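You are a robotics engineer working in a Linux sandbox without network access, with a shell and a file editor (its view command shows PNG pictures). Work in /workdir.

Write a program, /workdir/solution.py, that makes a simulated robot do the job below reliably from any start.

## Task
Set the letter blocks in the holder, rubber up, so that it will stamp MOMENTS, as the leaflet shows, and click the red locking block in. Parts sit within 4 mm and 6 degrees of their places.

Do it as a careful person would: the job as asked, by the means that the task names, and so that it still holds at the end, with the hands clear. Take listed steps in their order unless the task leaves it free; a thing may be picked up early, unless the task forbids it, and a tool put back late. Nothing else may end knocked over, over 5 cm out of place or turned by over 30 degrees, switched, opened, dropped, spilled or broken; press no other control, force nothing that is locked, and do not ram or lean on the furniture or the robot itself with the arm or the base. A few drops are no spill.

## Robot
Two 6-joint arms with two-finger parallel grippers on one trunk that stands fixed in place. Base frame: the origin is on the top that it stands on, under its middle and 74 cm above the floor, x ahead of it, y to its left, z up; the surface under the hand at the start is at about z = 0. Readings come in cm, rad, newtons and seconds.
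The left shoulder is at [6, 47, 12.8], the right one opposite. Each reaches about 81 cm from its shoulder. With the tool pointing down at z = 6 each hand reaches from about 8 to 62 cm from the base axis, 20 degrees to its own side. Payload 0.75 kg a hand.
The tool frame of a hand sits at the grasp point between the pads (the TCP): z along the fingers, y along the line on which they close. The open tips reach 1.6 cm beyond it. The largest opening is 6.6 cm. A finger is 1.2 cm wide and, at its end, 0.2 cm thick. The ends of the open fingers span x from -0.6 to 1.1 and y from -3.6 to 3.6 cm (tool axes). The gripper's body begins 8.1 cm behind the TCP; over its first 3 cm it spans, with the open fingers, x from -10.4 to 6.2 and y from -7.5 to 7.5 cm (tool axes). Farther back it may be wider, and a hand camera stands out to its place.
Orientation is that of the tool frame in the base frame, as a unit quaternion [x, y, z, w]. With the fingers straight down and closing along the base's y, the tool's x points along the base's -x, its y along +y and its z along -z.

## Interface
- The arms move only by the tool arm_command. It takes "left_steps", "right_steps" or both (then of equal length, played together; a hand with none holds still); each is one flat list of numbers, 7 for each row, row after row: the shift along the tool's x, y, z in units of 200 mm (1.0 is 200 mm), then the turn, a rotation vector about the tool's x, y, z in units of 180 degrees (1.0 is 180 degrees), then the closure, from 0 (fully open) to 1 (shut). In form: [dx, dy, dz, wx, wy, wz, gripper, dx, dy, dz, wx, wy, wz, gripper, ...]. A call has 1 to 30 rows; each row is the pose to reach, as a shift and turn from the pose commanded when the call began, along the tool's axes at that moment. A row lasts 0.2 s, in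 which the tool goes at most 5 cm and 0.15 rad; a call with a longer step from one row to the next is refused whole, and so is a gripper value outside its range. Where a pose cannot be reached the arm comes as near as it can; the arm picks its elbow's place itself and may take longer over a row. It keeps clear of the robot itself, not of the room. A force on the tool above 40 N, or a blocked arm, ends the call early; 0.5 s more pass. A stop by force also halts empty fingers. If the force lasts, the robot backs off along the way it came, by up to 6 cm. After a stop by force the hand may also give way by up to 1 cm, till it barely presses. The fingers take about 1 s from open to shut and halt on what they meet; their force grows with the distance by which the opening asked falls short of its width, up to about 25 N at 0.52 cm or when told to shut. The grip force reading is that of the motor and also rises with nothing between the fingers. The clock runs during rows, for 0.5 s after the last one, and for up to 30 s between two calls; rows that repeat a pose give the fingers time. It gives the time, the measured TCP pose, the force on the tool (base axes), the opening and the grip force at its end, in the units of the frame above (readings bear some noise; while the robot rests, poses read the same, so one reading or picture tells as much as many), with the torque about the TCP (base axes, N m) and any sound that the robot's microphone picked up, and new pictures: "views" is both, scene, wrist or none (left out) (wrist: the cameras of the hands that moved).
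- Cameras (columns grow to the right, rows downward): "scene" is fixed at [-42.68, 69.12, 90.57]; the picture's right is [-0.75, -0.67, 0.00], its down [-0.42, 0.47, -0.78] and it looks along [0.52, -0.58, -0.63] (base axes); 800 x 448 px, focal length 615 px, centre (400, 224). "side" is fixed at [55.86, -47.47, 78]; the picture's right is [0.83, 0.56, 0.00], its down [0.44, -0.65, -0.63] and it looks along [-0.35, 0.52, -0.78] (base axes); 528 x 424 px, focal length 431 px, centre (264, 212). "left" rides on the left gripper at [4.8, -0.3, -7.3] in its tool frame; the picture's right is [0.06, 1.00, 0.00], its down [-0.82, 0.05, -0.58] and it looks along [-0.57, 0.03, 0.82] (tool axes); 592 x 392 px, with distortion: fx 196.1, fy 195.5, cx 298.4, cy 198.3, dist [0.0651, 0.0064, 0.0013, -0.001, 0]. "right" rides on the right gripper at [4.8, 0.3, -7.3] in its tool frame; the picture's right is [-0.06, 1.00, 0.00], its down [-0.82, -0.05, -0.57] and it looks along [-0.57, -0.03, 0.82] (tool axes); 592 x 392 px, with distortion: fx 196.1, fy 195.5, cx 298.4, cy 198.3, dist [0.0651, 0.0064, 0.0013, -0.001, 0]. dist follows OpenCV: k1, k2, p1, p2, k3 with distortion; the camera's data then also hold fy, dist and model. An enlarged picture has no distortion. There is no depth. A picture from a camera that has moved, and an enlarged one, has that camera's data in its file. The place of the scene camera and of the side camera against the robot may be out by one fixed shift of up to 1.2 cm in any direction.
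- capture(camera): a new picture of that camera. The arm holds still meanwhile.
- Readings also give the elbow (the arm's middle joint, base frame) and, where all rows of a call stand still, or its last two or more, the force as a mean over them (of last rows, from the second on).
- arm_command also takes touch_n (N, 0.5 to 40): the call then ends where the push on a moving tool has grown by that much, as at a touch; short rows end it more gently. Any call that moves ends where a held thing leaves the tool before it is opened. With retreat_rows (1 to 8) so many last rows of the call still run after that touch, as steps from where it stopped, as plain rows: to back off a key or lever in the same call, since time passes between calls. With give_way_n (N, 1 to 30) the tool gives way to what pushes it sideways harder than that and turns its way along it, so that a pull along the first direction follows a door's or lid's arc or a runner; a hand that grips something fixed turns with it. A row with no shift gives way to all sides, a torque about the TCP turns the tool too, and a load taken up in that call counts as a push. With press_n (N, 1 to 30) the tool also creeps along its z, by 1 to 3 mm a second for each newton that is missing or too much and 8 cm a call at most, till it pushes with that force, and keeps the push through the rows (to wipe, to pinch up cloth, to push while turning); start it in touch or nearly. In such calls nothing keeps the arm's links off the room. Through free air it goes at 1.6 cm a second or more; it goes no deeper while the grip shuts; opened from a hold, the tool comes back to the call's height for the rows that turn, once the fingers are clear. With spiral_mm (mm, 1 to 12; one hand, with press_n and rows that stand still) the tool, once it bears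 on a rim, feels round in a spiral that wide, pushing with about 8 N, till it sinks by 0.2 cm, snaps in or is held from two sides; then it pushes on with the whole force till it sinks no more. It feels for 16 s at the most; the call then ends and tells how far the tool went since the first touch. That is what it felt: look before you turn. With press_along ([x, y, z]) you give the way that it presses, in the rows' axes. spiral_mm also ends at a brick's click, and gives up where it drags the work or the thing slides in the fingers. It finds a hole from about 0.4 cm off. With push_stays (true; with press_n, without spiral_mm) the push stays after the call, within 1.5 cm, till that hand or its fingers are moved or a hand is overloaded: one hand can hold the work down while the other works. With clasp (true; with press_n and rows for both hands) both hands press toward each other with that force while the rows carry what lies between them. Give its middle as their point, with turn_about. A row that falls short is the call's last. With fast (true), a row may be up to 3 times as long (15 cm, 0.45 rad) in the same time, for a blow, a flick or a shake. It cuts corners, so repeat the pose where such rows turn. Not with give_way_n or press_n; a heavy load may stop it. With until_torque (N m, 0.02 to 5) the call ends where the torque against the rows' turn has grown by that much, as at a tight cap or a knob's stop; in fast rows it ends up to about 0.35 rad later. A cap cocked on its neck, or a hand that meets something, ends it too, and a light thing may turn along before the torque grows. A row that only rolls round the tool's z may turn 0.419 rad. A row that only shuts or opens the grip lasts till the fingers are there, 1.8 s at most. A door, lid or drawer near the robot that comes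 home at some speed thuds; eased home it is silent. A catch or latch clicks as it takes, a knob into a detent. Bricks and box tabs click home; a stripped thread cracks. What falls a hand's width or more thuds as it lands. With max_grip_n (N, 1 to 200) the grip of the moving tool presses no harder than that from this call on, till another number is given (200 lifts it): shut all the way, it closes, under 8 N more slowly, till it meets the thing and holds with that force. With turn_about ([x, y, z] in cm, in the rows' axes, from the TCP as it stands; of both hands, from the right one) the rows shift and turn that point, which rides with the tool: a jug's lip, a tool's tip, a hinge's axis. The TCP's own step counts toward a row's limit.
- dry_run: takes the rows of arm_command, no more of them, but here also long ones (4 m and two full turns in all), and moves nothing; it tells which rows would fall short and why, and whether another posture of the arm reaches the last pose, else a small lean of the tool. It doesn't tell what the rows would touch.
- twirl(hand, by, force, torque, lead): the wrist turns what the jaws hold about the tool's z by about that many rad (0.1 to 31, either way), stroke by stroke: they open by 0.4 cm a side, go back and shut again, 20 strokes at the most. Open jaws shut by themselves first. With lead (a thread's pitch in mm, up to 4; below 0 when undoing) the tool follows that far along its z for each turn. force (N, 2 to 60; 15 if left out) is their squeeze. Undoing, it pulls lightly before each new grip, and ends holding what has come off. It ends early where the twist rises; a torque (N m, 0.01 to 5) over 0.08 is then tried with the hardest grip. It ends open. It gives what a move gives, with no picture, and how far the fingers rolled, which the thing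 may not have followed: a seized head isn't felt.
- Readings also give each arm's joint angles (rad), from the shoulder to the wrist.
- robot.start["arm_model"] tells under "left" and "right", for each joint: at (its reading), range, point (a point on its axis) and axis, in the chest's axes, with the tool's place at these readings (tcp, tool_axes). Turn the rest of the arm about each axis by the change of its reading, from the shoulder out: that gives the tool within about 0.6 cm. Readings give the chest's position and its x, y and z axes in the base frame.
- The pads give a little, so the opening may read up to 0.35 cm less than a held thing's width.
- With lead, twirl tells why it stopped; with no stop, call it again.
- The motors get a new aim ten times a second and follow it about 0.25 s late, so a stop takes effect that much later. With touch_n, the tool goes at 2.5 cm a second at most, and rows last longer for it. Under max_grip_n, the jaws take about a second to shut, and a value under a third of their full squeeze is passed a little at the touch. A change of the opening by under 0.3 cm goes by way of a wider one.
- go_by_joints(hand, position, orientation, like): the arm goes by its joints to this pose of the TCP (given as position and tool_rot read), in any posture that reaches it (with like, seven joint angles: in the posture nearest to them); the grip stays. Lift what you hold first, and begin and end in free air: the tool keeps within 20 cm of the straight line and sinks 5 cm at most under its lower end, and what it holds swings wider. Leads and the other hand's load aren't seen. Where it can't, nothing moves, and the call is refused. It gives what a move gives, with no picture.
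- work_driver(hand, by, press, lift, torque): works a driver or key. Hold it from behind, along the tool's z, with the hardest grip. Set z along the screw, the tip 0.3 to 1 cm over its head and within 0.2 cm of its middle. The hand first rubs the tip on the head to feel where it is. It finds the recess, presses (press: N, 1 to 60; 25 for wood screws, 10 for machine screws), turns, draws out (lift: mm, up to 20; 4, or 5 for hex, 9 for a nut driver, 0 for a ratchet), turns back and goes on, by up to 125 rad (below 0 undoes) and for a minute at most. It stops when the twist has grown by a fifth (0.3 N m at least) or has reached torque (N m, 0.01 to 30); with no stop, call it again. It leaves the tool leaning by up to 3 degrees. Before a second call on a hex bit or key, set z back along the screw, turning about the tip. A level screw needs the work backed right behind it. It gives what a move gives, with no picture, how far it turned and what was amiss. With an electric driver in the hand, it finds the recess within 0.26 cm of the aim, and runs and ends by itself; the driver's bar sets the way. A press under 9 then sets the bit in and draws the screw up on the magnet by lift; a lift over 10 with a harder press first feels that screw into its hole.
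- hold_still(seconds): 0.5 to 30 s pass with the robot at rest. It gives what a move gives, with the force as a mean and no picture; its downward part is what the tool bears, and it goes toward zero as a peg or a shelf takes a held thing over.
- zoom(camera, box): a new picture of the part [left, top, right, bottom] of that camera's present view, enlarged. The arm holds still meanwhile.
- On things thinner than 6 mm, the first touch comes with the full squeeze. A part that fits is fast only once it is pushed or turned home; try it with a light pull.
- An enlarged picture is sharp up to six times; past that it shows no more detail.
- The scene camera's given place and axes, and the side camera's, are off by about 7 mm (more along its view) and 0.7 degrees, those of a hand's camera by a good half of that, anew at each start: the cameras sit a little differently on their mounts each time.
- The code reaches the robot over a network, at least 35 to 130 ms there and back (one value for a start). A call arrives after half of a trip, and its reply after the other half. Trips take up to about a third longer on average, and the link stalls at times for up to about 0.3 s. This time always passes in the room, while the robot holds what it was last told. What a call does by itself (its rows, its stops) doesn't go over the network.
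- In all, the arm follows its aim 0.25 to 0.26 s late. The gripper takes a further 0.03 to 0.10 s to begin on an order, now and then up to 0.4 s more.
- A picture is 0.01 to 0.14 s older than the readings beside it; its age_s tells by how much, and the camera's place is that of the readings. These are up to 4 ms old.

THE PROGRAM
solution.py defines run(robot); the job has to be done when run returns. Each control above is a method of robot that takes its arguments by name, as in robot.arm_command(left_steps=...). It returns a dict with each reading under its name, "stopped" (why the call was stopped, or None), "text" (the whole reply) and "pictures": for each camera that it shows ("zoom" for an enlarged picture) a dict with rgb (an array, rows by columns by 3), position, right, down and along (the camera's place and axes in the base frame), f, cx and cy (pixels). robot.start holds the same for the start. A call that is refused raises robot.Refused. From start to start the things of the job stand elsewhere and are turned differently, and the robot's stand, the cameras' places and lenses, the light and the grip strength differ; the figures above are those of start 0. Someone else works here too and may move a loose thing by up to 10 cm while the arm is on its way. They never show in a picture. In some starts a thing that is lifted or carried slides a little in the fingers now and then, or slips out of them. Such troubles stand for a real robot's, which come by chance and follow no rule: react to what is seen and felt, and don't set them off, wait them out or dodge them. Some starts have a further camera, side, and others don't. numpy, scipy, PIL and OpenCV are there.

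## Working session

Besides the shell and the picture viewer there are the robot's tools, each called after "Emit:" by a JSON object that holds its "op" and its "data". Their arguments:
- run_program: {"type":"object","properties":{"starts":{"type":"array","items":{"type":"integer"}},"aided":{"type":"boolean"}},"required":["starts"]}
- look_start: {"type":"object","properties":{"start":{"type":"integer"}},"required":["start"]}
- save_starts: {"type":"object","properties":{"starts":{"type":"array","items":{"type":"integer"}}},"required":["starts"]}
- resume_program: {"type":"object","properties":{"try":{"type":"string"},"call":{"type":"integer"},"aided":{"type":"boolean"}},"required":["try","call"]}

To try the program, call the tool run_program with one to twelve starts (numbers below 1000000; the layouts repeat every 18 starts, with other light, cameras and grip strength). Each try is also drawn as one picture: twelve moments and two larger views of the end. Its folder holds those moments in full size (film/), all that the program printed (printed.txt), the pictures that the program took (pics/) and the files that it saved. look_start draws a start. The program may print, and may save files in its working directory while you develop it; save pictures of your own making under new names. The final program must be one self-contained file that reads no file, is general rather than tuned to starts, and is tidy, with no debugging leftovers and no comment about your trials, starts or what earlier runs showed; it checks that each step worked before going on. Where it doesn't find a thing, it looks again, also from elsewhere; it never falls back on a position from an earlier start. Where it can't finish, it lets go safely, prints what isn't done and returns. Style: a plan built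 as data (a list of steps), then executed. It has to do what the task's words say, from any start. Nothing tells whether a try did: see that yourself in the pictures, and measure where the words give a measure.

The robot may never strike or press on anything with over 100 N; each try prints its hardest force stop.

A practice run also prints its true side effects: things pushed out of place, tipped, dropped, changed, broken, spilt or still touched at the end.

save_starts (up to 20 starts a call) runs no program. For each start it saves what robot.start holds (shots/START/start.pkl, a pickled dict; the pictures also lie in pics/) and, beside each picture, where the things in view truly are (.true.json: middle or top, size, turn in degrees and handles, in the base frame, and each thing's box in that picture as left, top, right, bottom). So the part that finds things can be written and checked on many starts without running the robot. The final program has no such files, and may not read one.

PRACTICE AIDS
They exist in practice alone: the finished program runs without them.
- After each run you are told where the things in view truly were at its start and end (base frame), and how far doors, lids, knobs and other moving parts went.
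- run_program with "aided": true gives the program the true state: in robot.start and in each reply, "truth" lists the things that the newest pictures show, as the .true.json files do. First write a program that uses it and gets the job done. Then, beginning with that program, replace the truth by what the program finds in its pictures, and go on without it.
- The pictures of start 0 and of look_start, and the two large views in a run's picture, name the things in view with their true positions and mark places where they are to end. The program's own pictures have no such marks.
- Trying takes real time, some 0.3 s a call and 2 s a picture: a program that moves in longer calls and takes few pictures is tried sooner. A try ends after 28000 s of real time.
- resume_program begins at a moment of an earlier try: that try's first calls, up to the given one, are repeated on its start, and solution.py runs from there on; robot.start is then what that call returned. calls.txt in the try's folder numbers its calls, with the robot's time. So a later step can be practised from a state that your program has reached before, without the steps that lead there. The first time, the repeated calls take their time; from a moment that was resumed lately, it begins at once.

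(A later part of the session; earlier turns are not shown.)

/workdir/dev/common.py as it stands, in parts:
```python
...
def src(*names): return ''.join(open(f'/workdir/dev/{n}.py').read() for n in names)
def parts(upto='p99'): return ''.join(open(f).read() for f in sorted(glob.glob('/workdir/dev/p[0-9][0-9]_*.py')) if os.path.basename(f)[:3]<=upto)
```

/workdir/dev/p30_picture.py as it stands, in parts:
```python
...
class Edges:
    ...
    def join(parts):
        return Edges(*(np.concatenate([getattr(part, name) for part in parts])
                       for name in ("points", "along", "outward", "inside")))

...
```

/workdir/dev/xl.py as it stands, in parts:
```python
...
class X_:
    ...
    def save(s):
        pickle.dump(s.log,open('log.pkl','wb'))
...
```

```bash
cd /workdir/dev; cat e10.py rec.py common.py mk.py t_list.py; ls /workdir/shots | head -50; ls /workdir/runs/013_start1
```

```text
def upright(heading, lean=(0,0,0)):
    return turn(lean) @ turn(heading * Z) @ turn(math.pi * Y) @ turn(math.pi * Z)

def survey(robot):
    arms=[Arm(robot,n) for n in('left','right')]; cal=Calibration(arms); pics=[]
    for arm in arms: arm.sync()
    park=lambda a: make_pose(upright(a.side*90*DEG),(27,a.side*44,22))
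    for arm in arms: arm.move(park(arm))
    for arm in arms:
        mine=[]
        for x,y,z,hd,lean in ((24,40,24,90,0),(27,27,24,70,8),(21,14,24,105,-6),(24,2,23,90,0)):
            arm.move(make_pose(upright(arm.side*hd*DEG,lean*DEG*Y),(x,arm.side*y,z))); mine.append(arm.look())
        arm.balance=white_balance([p.rgb for p in mine])
        for p in mine: p.rgb*=np.float32(arm.balance)
        pics+=mine; arm.move(park(arm))
    return arms,cal,pics,park

def calibrate(arms,cal,pics,show=print):
    for p in pics:
        p.arm.locate(p); f=cal.observe_fingers(p); show('fingers',round(f.support,2),f.count,p.arm.errors[6:9])
    guesses=[find_holder(p) for p in pics]
    order=np.argsort([-g[0] for g in guesses]); show([(round(g[0]),np.round(g[1],1)) for g in guesses])
    cal.state[:3]=guesses[order[0]][1]
    for again in (0,1):
        if again:
            cal.loosen()
            for p in pics: p.arm.locate(p); cal.observe_fingers(p)
        for i in order:
            p=pics[i]; p.arm.locate(p); f=cal.observe_holder(p); show('bench',i,round(f.support,2),f.count,cal.state[:3],np.degrees(p.arm.errors[:6]).round(1))
    for p in pics: p.arm.locate(p)

def run(robot):
    arms,cal,pics,park=survey(robot)
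    calibrate(arms,cal,pics)
    T={}
    for n,a,r in robot.log:
        for t in r.get('truth',[]): T[(t['name'],tuple(t['centre']))]=t
    H=cal.holder()
    for arm in arms:
        for t in T.values():
            c=np.array(t['centre'])
            if 'block' not in t['name'] or c[1]*arm.side<=0 or np.hypot(*c[:2])<14: continue
            for hd in sorted([t['yaw']+k*180 for k in(-1,0,1)],key=lambda a:abs(a-90*arm.side))[:1]:
                P=make_pose(upright(hd*DEG),(c[0],c[1],c[2]+7.5))
                if arm.linkage.solve(P,0.3) is None or c[0]>H[0,3]+17: continue
                try:
                    arm.move(shifted(P,(0,0,3)),P)
                    e0=difference(arm.pose,P); arm.settle(P,0.05); e1=difference(arm.pose,P)
                    print(t['name'][:6],e0[:3].round(2),np.degrees(e0[3:]).round(1),e1[:3].round(2),np.degrees(e1[3:]).round(1),(arm.slack.state.T*1000).round().astype(int).tolist(),len(robot.log))
                    arm.look(c,4.5); arm.move(shifted(P,(0,0,6)))
                except Setback as e: print(e); arm.sync()
        arm.move(park(arm))


class Recorder:
    def __init__(self, robot):
        self._robot, self.start, self.Refused, self.log = robot, robot.start, robot.Refused, [("start", {}, robot.start)]

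    def __getattr__(self, name):
        def call(**arguments):
            try:
                reply = getattr(self._robot, name)(**arguments)
            except self.Refused as refusal:
                self.log.append((name, arguments, str(refusal)))
                raise
            self.log.append((name, arguments, reply))
            return reply
        return call


plain_run = run


def run(robot):
    import pickle
    robot = Recorder(robot)
    try:
        plain_run(robot)
    finally:
        pickle.dump(robot.log, open("log.pkl", "wb"))
import os; os.environ["OMP_NUM_THREADS"]=os.environ["OPENBLAS_NUM_THREADS"]="1"
import pickle,numpy as np,glob,os,sys
np.set_printoptions(linewidth=200,suppress=True,precision=3)
def src(*names): return ''.join(open(f'/workdir/dev/{n}.py').read() for n in names)
def parts(upto='p99'): return ''.join(open(f).read() for f in sorted(glob.glob('/workdir/dev/p[0-9][0-9]_*.py')) if os.path.basename(f)[:3]<=upto)
from common import *
import sys
open('/workdir/solution.py','w').write(parts(sys.argv[1])+src(*sys.argv[2:]))
import json,glob
for n in range(18):
    T={}
    for f in glob.glob(f'/workdir/shots/{n}/pics/*.true.json'):
        for t in json.load(open(f))['things']: T[(t['name'],tuple(t['centre']))]=t
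    print(n,' '.join(f"{t['name'].split()[0][:3]}({t['centre'][0]},{t['centre'][1]},{t['centre'][2]};{t['yaw']:.0f},{t['tilt']})" for k,t in sorted(T.items()) if 'block' in t['name'] or 'stamp' in t['name']))
0
1
10
11
12
13
14
15
16
17
2
3
4
5
6
7
8
9
calls.txt
film
film.png
log.pkl
pics
printed.txt
solution.py
```

View /workdir/runs/013_start1/film.png

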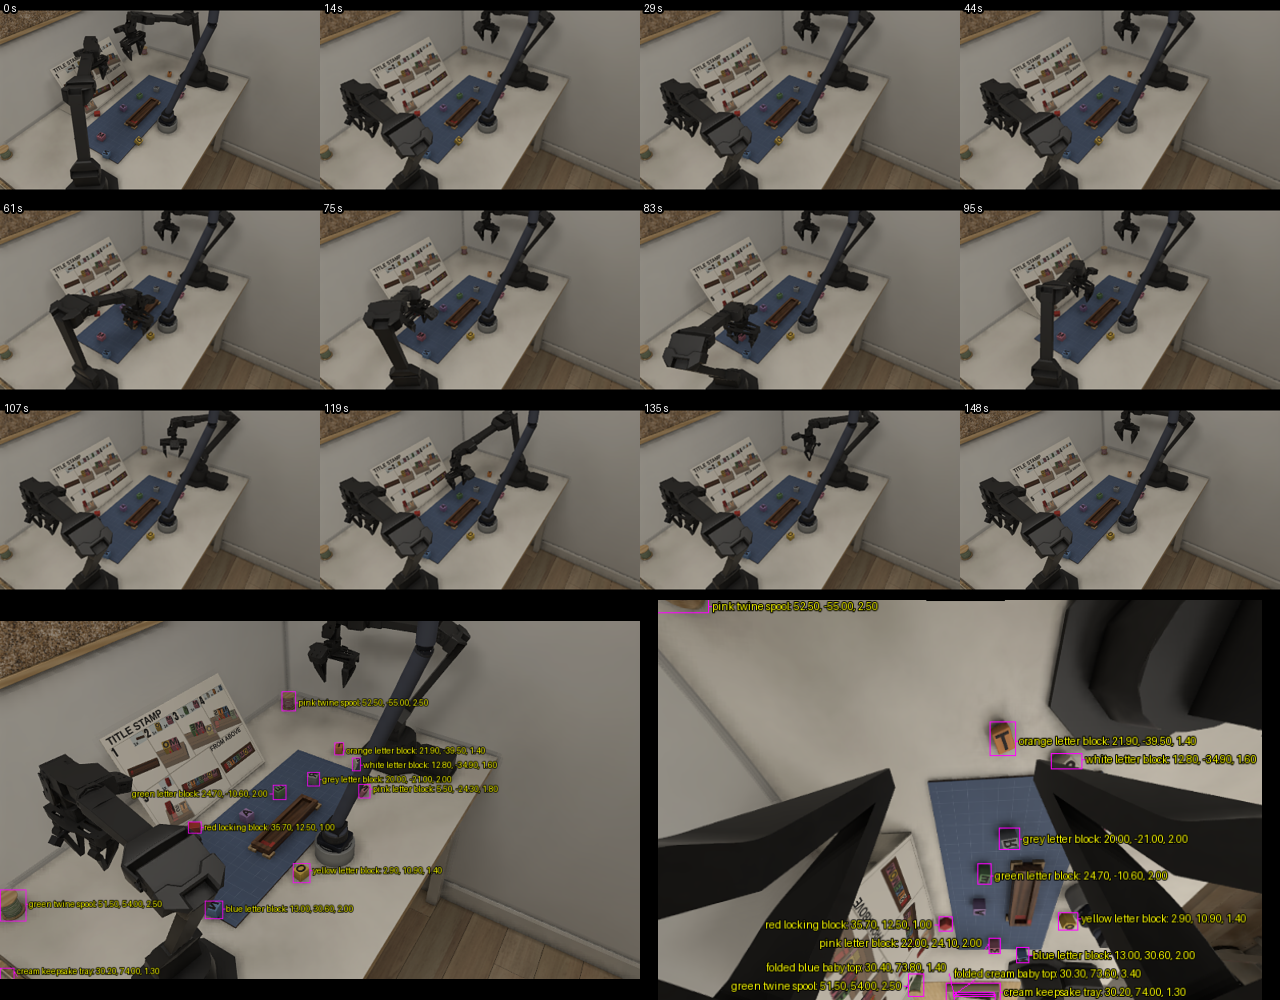

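```bash
cd /workdir; python dev/t_list.py; cat runs/013_start1/calls.txt | cut -c1-220 | tail -50; cat shots/1/pics/*scene.true.json | head -80
```

```text
0 blu(12.1,-8.0,1.4;-3,0) gre(35.7,-31.1,2.0;131,0) gre(30.0,-21.0,2.0;-78,0) let(25.5,-1.0,1.8;-90,0) ora(38.2,-18.8,2.0;-98,0) pin(23.0,25.3,2.0;-119,0) pin(41.2,-10.0,2.0;141,0) pur(36.0,2.5,2.0;-95,0) red(45.3,-2.4,1.3;89,0) tit(58.6,3.5,13.3;-91,0) whi(31.3,6.9,2.0;62,0) yel(35.2,-8.0,2.0;76,0)
1 blu(13.0,30.6,2.0;-77,0) gre(24.7,-10.6,2.0;168,0) gre(20.0,-21.0,2.0;-78,0) let(15.5,-1.0,1.8;-90,0) ora(21.9,-39.5,1.4;-160,0) pin(5.6,-24.3,1.8;178,18) pin(22.0,24.1,2.0;-177,0) pur(26.0,2.5,2.0;-95,0) red(35.7,12.5,1.0;166,90) tit(48.0,-1.0,13.3;-90,0) whi(12.8,-34.9,1.6;43,17) yel(5.7,16.6,1.8;88,23)
2 blu(25.1,18.3,2.0;39,0) gre(33.4,-15.7,2.0;-93,0) gre(30.0,-21.0,2.0;-78,0) let(25.5,-1.0,1.8;-90,0) ora(44.3,9.0,1.8;75,18) pin(29.9,23.8,2.0;-60,0) pin(33.1,-34.8,1.7;167,13) pur(36.0,2.5,2.0;-95,0) red(14.0,-1.0,1.3;-12,0) tit(58.0,-1.0,13.3;-90,0) whi(19.7,-13.1,2.0;14,0) yel(35.5,25.2,2.0;-73,0)
3 blu(15.1,6.2,1.7;-91,15) gre(42.7,-21.0,2.0;61,0) gre(30.0,-26.0,2.0;-78,0) let(25.5,-6.0,1.8;-90,0) ora(27.9,9.9,2.0;-106,0) pin(18.2,-6.3,2.0;-47,0) pin(28.9,27.6,1.7;-44,11) pur(36.0,-2.5,2.0;-95,0) red(41.2,-1.6,1.9;116,0) tit(58.2,-5.2,13.3;-89,0) whi(41.7,11.9,2.0;167,0) yel(10.7,27.8,1.4;-21,0)
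4 blu(45.8,19.8,2.0;-80,0) gre(47.6,-22.0,2.0;-52,0) gre(35.0,-26.0,2.0;-78,0) let(30.5,-6.0,1.8;-90,0) ora(46.1,14.6,2.0;64,0) pin(20.6,21.1,1.8;-12,16) pin(46.2,-11.6,2.0;106,0) pur(41.0,-2.5,2.0;-95,0) red(35.7,28.2,1.0;-67,90) tit(63.4,-7.4,13.3;-91,0) whi(15.9,-0.5,1.4;23,0) yel(48.1,1.2,2.0;162,0)
5 blu(8.7,-0.7,2.0;76,0) gre(4.9,-9.5,1.7;-163,20) gre(20.0,-21.0,2.0;-78,0) let(15.5,-1.0,1.8;-90,0) ora(29.7,20.5,2.0;-78,0) pin(6.6,7.5,2.0;-95,0) pin(12.5,29.6,2.0;-34,0) pur(26.0,2.5,2.0;-95,0) red(23.8,-6.5,1.9;-158,0) tit(47.8,-0.8,13.3;-88,0) whi(23.4,-29.8,2.0;-86,0) yel(8.8,-14.0,2.0;-81,0)
6 blu(2.8,-19.9,1.4;-151,0) gre(31.1,-20.1,2.0;-48,0) gre(20.0,-26.0,2.0;-78,0) ora(29.0,-28.2,2.0;176,0) pin(6.8,-6.7,2.0;-8,0) pin(34.6,11.7,1.8;45,13) pur(26.0,-2.5,2.0;-95,0) red(29.9,-8.8,1.9;-18,0) tit(48.2,-4.5,13.3;-90,0) whi(19.2,-20.4,2.0;164,0) yel(5.7,7.0,1.9;138,16)
7 blu(24.6,25.5,2.0;-26,0) gre(42.9,1.6,2.0;-71,0) gre(30.0,-21.0,2.0;-78,0) let(25.5,-1.0,1.8;-90,0) ora(44.2,-4.9,1.9;-105,20) pin(9.8,20.1,1.4;70,0) pin(14.5,-17.4,1.6;-111,10) pur(36.0,2.5,2.0;-95,0) red(20.4,34.1,1.0;-109,90) tit(57.6,-0.7,13.3;-89,0) whi(30.3,-34.1,1.8;-45,16) yel(44.5,-16.0,1.8;96,20)
8 blu(24.0,15.5,2.0;-173,0) gre(9.6,-27.3,1.4;-150,0) gre(30.0,-21.0,2.0;-78,0) let(25.5,-1.0,1.8;-90,0) ora(35.2,25.1,2.0;-71,0) pin(14.6,9.6,1.7;66,14) pin(32.7,-34.9,1.7;-38,10) pur(36.0,2.5,2.0;-95,0) red(39.5,8.7,1.9;-70,0) tit(58.2,-8.0,13.3;-90,0) whi(41.3,-8.0,2.0;99,0) yel(31.3,1.7,2.0;-82,0)
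9 blu(16.2,37.5,1.4;140,0) gre(39.7,-13.4,1.8;136,15) gre(25.0,-21.0,2.0;-78,0) let(20.5,-1.0,1.8;-90,0) ora(36.0,-23.4,2.0;164,0) pin(24.6,-36.7,1.4;-96,0) pin(26.8,9.1,2.0;59,0) pur(31.0,2.5,2.0;-95,0) red(17.7,20.2,1.9;-49,0) tit(53.1,-4.8,13.3;-89,0) whi(28.6,17.7,2.0;113,0) yel(14.5,29.4,2.0;8,0)
10 blu(22.9,4.1,2.0;-89,0) gre(46.1,-24.8,2.0;-94,0) gre(35.0,-26.0,2.0;-78,0) let(30.5,-6.0,1.8;-90,0) ora(45.5,-7.2,2.0;26,0) pin(20.2,-5.9,1.8;6,17) pin(28.1,24.0,2.0;12,0) pur(41.0,-2.5,2.0;-95,0) red(47.7,4.3,1.9;93,0) tit(62.9,-4.3,13.3;-88,0) whi(30.5,14.2,2.0;-170,0) yel(36.6,6.0,2.0;-146,0)
11 blu(43.2,-4.6,2.0;63,0) gre(7.6,-16.9,1.4;84,0) gre(30.0,-26.0,2.0;-78,0) let(25.5,-6.0,1.8;-90,0) ora(25.7,9.6,2.0;29,0) pin(18.0,3.5,2.0;157,0) pin(40.1,-16.6,2.0;51,0) pur(36.0,-2.5,2.0;-95,0) red(18.3,17.7,1.9;147,0) tit(58.0,-6.0,13.3;-90,0) whi(15.4,-6.4,1.8;122,15) yel(26.5,-21.5,2.0;-174,0)
12 blu(26.9,23.7,2.0;-149,0) gre(7.8,-7.6,1.4;-71,0) gre(25.0,-26.0,2.0;-78,0) let(20.5,-6.0,1.8;-90,0) ora(28.6,-7.6,2.0;132,0) pin(25.4,-35.6,2.0;64,0) pin(35.2,4.0,2.0;-175,0) pur(31.0,-2.5,2.0;-95,0) red(41.4,-22.3,1.0;-43,90) tit(53.4,-7.7,13.3;-90,0) whi(33.1,-13.7,2.0;129,0) yel(11.8,14.6,2.0;-135,0)
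13 blu(42.5,16.5,2.0;124,0) gre(43.2,-20.3,2.0;86,0) gre(30.0,-21.0,2.0;-78,0) let(25.5,-1.0,1.8;-90,0) ora(22.0,-35.5,1.2;65,90) pin(24.2,37.6,1.4;-148,0) pin(29.5,13.4,2.0;83,0) pur(36.0,2.5,2.0;-95,0) red(42.5,-8.5,1.9;41,0) tit(58.0,-1.0,13.3;-90,0) whi(32.3,-40.6,1.4;-30,0) yel(34.8,-21.3,2.0;107,0)
14 blu(20.7,9.0,1.8;132,17) gre(48.0,-4.6,2.0;-49,0) gre(35.0,-26.0,2.0;-78,0) let(30.5,-6.0,1.8;-90,0) ora(20.0,-14.7,1.7;-113,14) pin(29.4,-23.5,2.0;-125,0) pin(40.0,21.6,2.0;78,0) pur(41.0,-2.5,2.0;-95,0) red(45.4,11.3,1.9;37,0) tit(63.2,-1.8,13.3;-89,0) whi(38.5,13.8,2.0;170,0) yel(48.4,-16.9,2.0;145,0)
15 blu(17.3,14.9,2.0;-34,0) gre(3.4,-7.7,1.4;-4,0) gre(20.0,-21.0,2.0;-78,0) let(15.5,-1.0,1.8;-90,0) ora(15.3,-27.6,2.0;-174,0) pin(31.5,4.7,2.0;-117,0) pin(35.3,-4.5,1.7;62,15) pur(26.0,2.5,2.0;-95,0) red(3.5,12.2,1.0;-151,90) tit(48.3,-0.2,13.3;-91,0) whi(7.5,-14.3,2.0;-26,0) yel(34.3,-19.1,1.8;84,24)
16 blu(25.2,19.2,2.0;162,0) gre(26.4,-30.2,2.0;5,0) gre(20.0,-26.0,2.0;-78,0) ora(25.9,-22.9,2.0;-124,0) pin(23.0,-44.7,1.4;76,0) pin(29.2,4.5,2.0;57,0) red(10.3,22.3,1.9;-110,0) whi(1.4,-32.2,1.4;122,0) yel(31.6,-13.5,2.0;139,0)
17 blu(18.2,-11.1,2.0;105,0) gre(41.1,-25.5,2.0;166,0) gre(30.0,-21.0,2.0;-78,0) let(25.5,-1.0,1.8;-90,0) ora(42.7,1.8,2.0;-130,0) pin(15.8,25.5,1.9;5,26) pin(34.4,-28.3,2.0;-173,0) pur(36.0,2.5,2.0;-95,0) red(15.3,-1.1,1.6;49,15) tit(57.8,-0.9,13.3;-90,0) whi(37.4,17.9,2.0;95,0) yel(18.8,19.9,2.0;-119,0)
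23 54.0 s arm_command
24 55.7 s arm_command
25 57.3 s arm_command
26 58.9 s arm_command
27 60.6 s arm_command
28 62.3 s arm_command
29 62.4 s zoom
30 64.5 s arm_command
31 70.2 s arm_command
32 71.9 s arm_command
33 73.5 s arm_command
34 75.2 s arm_command
35 75.3 s zoom
36 77.2 s arm_command
37 82.6 s arm_command
38 84.3 s arm_command
39 84.4 s zoom
40 86.5 s arm_command
41 90.0 s arm_command
42 91.6 s arm_command
43 93.4 s arm_command
44 95.1 s arm_command
45 96.8 s arm_command
46 98.4 s arm_command
47 98.5 s zoom
48 100.4 s arm_command
49 104.3 s arm_command
50 106.6 s arm_command
51 107.4 s go_by_joints
52 110.7 s arm_command
53 112.3 s arm_command
54 113.9 s arm_command
55 115.6 s arm_command
56 117.2 s arm_command
57 118.8 s arm_command
58 119.0 s zoom
59 120.8 s arm_command
60 127.5 s arm_command
61 129.2 s arm_command
62 130.9 s arm_command
63 132.5 s arm_command
64 132.6 s zoom
65 134.7 s arm_command
66 136.1 s arm_command
67 136.9 s go_by_joints
68 141.0 s arm_command
69 142.7 s arm_command
70 142.8 s zoom
71 144.6 s arm_command
72 147.7 s arm_command
{"time_s": 0.0, "things": [{"name": "pink letter block", "centre": [5.6, -24.3, 1.8], "size": [3.1, 3.0, 2.8], "yaw": 178.0, "tilt": 18, "foot_top_z": [-0.1, 3.6], "box": [448, 204, 462, 221]}, {"name": "yellow letter block", "centre": [5.7, 16.6, 1.8], "size": [2.7, 3.0, 2.8], "yaw": 88.0, "tilt": 23, "foot_top_z": [-0.1, 3.7], "box": [335, 314, 358, 339]}, {"name": "pink letter block", "centre": [22.0, 24.1, 2.0], "size": [3.1, 3.0, 2.8], "yaw": -177.0, "tilt": 0, "foot_top_z": [0.6, 3.5], "box": [241, 304, 266, 329]}, {"name": "green letter block", "centre": [24.7, -10.6, 2.0], "size": [2.2, 3.0, 2.8], "yaw": 168.0, "tilt": 0, "foot_top_z": [0.6, 3.5], "box": [341, 205, 357, 223]}, {"name": "blue letter block",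 "centre": [13.0, 30.6, 2.0], "size": [2.5, 3.0, 2.8], "yaw": -77.0, "tilt": 0, "foot_top_z": [0.6, 3.5], "box": [255, 349, 278, 372]}, {"name": "orange letter block", "centre": [21.9, -39.5, 1.4], "size": [2.4, 3.0, 2.8], "yaw": -160.0, "tilt": 0, "foot_top_z": [0.0, 2.9], "box": [418, 152, 429, 167]}, {"name": "white letter block", "centre": [12.8, -34.9, 1.6], "size": [2.0, 3.0, 2.8], "yaw": 43.0, "tilt": 17, "foot_top_z": [-0.1, 3.3], "box": [440, 171, 450, 187]}, {"name": "red locking block", "centre": [35.7, 12.5, 1.0], "size": [2.0, 3.0, 2.5], "yaw": 166.0, "tilt": 90, "foot_top_z": [0.0, 2.0], "box": [235, 251, 251, 266]}, {"name": "title stamp leaflet", "centre": [48.0, -1.0, 13.3], "size": [42.0, 19.3, 26.5], "yaw": -90.0, "tilt": 0, "foot_top_z": [0.0, 26.5], "box": [124, 65, 332, 272]}, {"name": "purple letter block", "centre": [26.0, 2.5, 2.0], "size": [2.8, 3.0, 2.8], "yaw": -95.0, "tilt": 0, "foot_top_z": [0.6, 3.5], "box": [299, 234, 318, 255]}, {"name": "blue project board", "centre": [20.0, -1.0, 0.7], "size": [64.0, 27.0, 1.4], "yaw": -90.0, "tilt": 0, "foot_top_z": [0.0, 1.4], "box": [185, 161, 465, 385]}, {"name": "grey letter block", "centre": [20.0, -21.0, 2.0], "size": [2.4, 3.0, 2.8], "yaw": -78.0, "tilt": 0, "foot_top_z": [0.6, 3.5], "box": [384, 189, 399, 206]}, {"name": "letter stamp holder", "centre": [15.5, -1.0, 1.8], "size": [22.8, 5.5, 2.3], "yaw": -90.0, "tilt": 0, "foot_top_z": [0.6, 2.9], "box": [314, 216, 398, 293]}]}
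```

```bash
cd /workdir/dev; cat > t_blk.py <<'E'
from common import *
log=pickle.load(open('/workdir/runs/013_start1/log.pkl','rb'))
for i,(n,a,r) in enumerate(log):
    if isinstance(r,dict) and 'right_elbow' in r and i>46:
        print(i,n,r['right_position'],r['right_elbow'],r['right_joint angles'],r.get('stopped'))
import json
for n in range(18):
    T={}
    for f in glob.glob(f'/workdir/shots/{n}/pics/*.true.json'):
        for t in json.load(open(f))['things']: T[(t['name'],tuple(t['centre']))]=t
    print(n,' '.join(f"{t['name']}{t['centre']}" for k,t in sorted(T.items()) if 'block' not in t['name'] and 'stamp' not in t['name'] and 'board' not in t['name']))
E
python t_blk.py; python - <<'E'
from PIL import Image
ims=[Image.open(f'/workdir/shots/{n}/pics/000_scene.png').resize((533,298)) for n in range(18)]
S=Image.new('RGB',(533*3,298*6))
for i,m in enumerate(ims): S.paste(m,(533*(i%3),298*(i//3)))
S.save('/tmp/all.png')
E
```

```text
48 arm_command [26.73, -43.95, 21.95] [-3.02, -48.39, 41.99] [0.145, -0.503, 0.0, 2.075, 0.002, 1.562, -1.431] None
49 arm_command [26.73, -43.95, 21.95] [-3.02, -48.39, 41.99] [0.145, -0.503, 0.0, 2.075, 0.002, 1.562, -1.431] None
50 arm_command [18.01, -35.92, 17.8] [-4.21, -55.99, 40.1] [0.735, -0.661, 0.0, 2.311, 0.009, 1.484, -1.484] stopped in row 9 (right hand): the arm was blocked (upper arm on something outside); the commanded pose is now the measured one
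51 go_by_joints [18.02, -35.93, 17.8] [-4.21, -55.99, 40.1] [0.735, -0.661, 0.0, 2.311, 0.009, 1.484, -1.485] None
52 arm_command [24.77, -10.54, 9.72] [11.9, -35.72, 40.57] [1.086, 0.239, 0.0, 1.703, 0.023, 1.192, -1.908] None
53 arm_command [24.6, -10.42, 9.65] [11.9, -35.72, 40.57] [1.091, 0.239, 0.0, 1.705, 0.023, 1.189, -1.904] None
54 arm_command [24.59, -10.44, 9.6] [11.9, -35.72, 40.57] [1.091, 0.239, 0.0, 1.707, 0.023, 1.187, -1.904] None
55 arm_command [24.52, -10.57, 9.46] [11.9, -35.72, 40.57] [1.091, 0.239, 0.0, 1.71, 0.023, 1.187, -1.904] None
56 arm_command [24.58, -10.43, 9.58] [11.9, -35.72, 40.57] [1.089, 0.239, 0.0, 1.707, 0.026, 1.187, -1.909] None
57 arm_command [24.58, -10.41, 9.58] [11.9, -35.72, 40.57] [1.089, 0.239, 0.0, 1.705, 0.026, 1.187, -1.908] None
59 arm_command [24.71, -10.25, 14.88] [11.86, -36.29, 41.09] [1.091, 0.206, 0.0, 1.571, 0.021, 1.372, -1.906] None
60 arm_command [21.7, -39.26, 9.01] [-3.0, -51.17, 41.98] [0.435, -0.532, 0.0, 2.539, 0.023, 1.115, 0.023] None
61 arm_command [21.73, -39.28, 8.81] [-2.83, -51.01, 41.71] [0.435, -0.515, 0.0, 2.536, 0.023, 1.117, 0.021] None
62 arm_command [21.79, -39.24, 8.93] [-2.83, -51.01, 41.71] [0.435, -0.515, 0.0, 2.532, 0.023, 1.121, 0.016] None
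63 arm_command [21.81, -39.23, 8.93] [-2.83, -51.01, 41.71] [0.435, -0.515, 0.0, 2.532, 0.023, 1.119, 0.019] None
65 arm_command [21.75, -39.19, 15.01] [-4.89, -52.21, 41.09] [0.435, -0.599, 0.0, 2.37, 0.023, 1.363, 0.019] None
66 arm_command [17.19, -37.16, 13.18] [-5.39, -56.25, 39.54] [0.688, -0.689, 0.0, 2.482, 0.026, 1.346, 0.101] stopped in row 4 (right hand): the arm was blocked (upper arm on something outside); the commanded pose is now the measured one
67 go_by_joints [17.22, -37.1, 13.26] [-5.39, -56.25, 39.54] [0.688, -0.689, 0.0, 2.478, 0.026, 1.344, 0.099] None
68 arm_command [19.83, -20.92, 9.23] [7.46, -44.33, 43.24] [1.068, -0.099, 0.0, 2.159, 0.023, 1.08, -0.78] None
69 arm_command [19.82, -20.89, 9.47] [7.25, -44.62, 43.06] [1.07, -0.103, 0.0, 2.152, 0.023, 1.089, -0.777] None
71 arm_command [19.78, -20.72, 15.78] [6.12, -46.64, 43.4] [1.073, -0.182, 0.0, 2.011, 0.023, 1.304, -0.768] None
72 arm_command [26.85, -43.63, 22.04] [-2.87, -48.08, 42.03] [0.14, -0.497, 0.0, 2.068, 0.021, 1.562, -1.497] None
0 
1 
2 
3 
4 
5 
6 cream keepsake tray[30.2, 69.0, 1.3] folded blue baby top[30.4, 68.8, 1.4] folded cream baby top[30.3, 68.6, 3.4] green twine spool[51.5, 49.0, 2.5]
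7 
8 
9 
10 folded cream baby top[45.2, 68.6, 3.4] green twine spool[66.5, 49.0, 2.5]
11 
12 
13 
14 
15 
16 cream keepsake tray[30.2, 69.0, 1.3] folded blue baby top[30.4, 68.8, 1.4] folded cream baby top[30.2, 68.6, 3.4] green twine spool[51.5, 49.0, 2.5] pink twine spool[52.5, -60.0, 2.5]
17 
```

View /tmp/all.png

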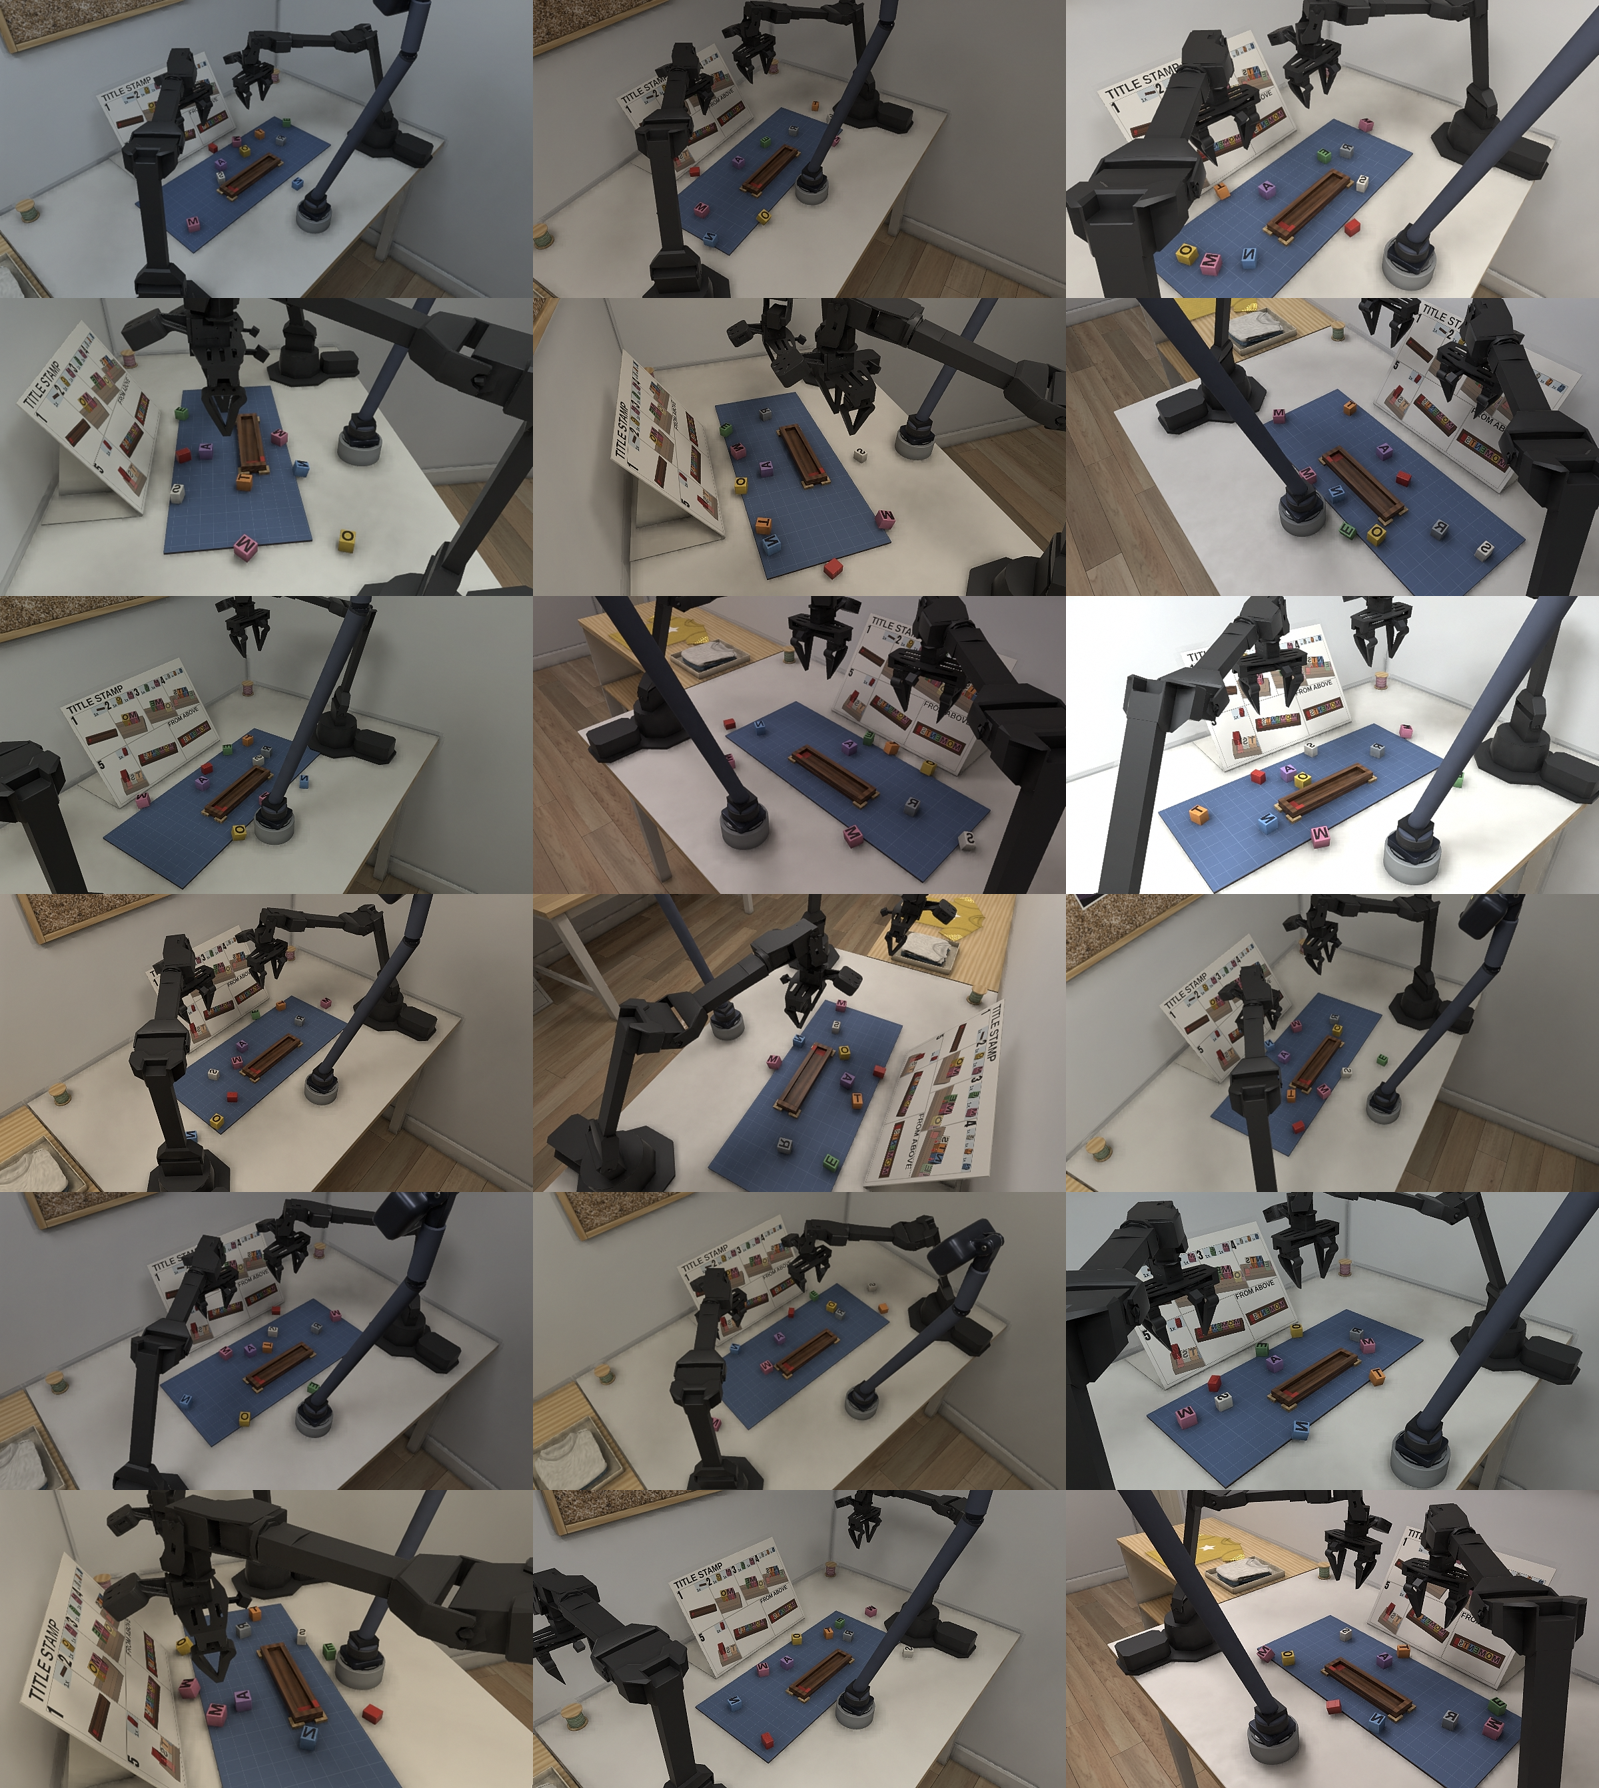

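```bash
cd /workdir/dev
cat > replay.py <<'E'
from common import *
exec(parts('p59')+src('e10'))
class Refused(Exception): pass
class Replay:
    Refused=Refused
    def __init__(s,path):
        s.all=pickle.load(open(path,'rb')); s.start=s.all[0][2]; s.i=0; s.log=[s.all[0]]
    def __getattr__(s,name):
        def call(**a):
            s.i+=1; n,_,r=s.all[s.i]; assert n==name,(n,name,s.i); s.log.append(s.all[s.i])
            if isinstance(r,str): raise Refused(r)
            return r
        return call
E
cat > t_col.py <<'E'
from replay import *
from PIL import Image
rows=[]
for s in (1,4,13,15):
    log=pickle.load(open(f'/workdir/runs/013_start{s}/log.pkl','rb'))
    z=[r['pictures']['zoom']['rgb'] for n,a,r in log if n=='zoom']
    print(z[0].shape,len(z))
    z=[cv2.resize(i,(222,147),interpolation=cv2.INTER_AREA) for i in z][:8]
    rows.append(np.hstack(z+[np.zeros_like(z[0])]*(8-len(z))))
Image.fromarray(np.vstack(rows)).save('/tmp/a.png')
log=pickle.load(open(f'/workdir/runs/013_start15/log.pkl','rb'))
z=[list(r['pictures'].values())[0]['rgb'] for n,a,r in log if n=='capture']
Image.fromarray(np.vstack([np.hstack(z[:3]),np.hstack(z[3:6]),np.hstack(z[6:8]+[z[0]*0])])).save('/tmp/b.png')
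print(log[-2][2].keys()); print([r for n,a,r in log if n=='zoom'][0]['truth'][:2])
E
python t_col.py
```

```text
(393, 592, 3) 7
(393, 592, 3) 8
(393, 592, 3) 9
(393, 592, 3) 6
dict_keys(['stopped', 'text', 'time_s', 'left_position', 'left_tool_rot', 'left_wrist_force', 'left_ft_torque', 'left_finger_gap', 'left_finger_force', 'left_joint angles', 'left_elbow', 'right_position', 'right_tool_rot', 'right_wrist_force', 'right_ft_torque', 'right_finger_gap', 'right_finger_force', 'right_joint angles', 'right_elbow', "right joints allow a turn about the tool's z of", 'chest position', 'chest axes', 'truth', 'pictures'])
[{'name': 'pink letter block', 'centre': [35.3, -4.5, 1.7], 'size': [3.1, 3.0, 2.8], 'yaw': 62.0, 'tilt': 15, 'foot_top_z': [0.0, 3.5]}, {'name': 'yellow letter block', 'centre': [34.3, -19.1, 1.8], 'size': [2.7, 3.0, 2.8], 'yaw': 84.0, 'tilt': 25, 'foot_top_z': [-0.1, 3.8]}]
```

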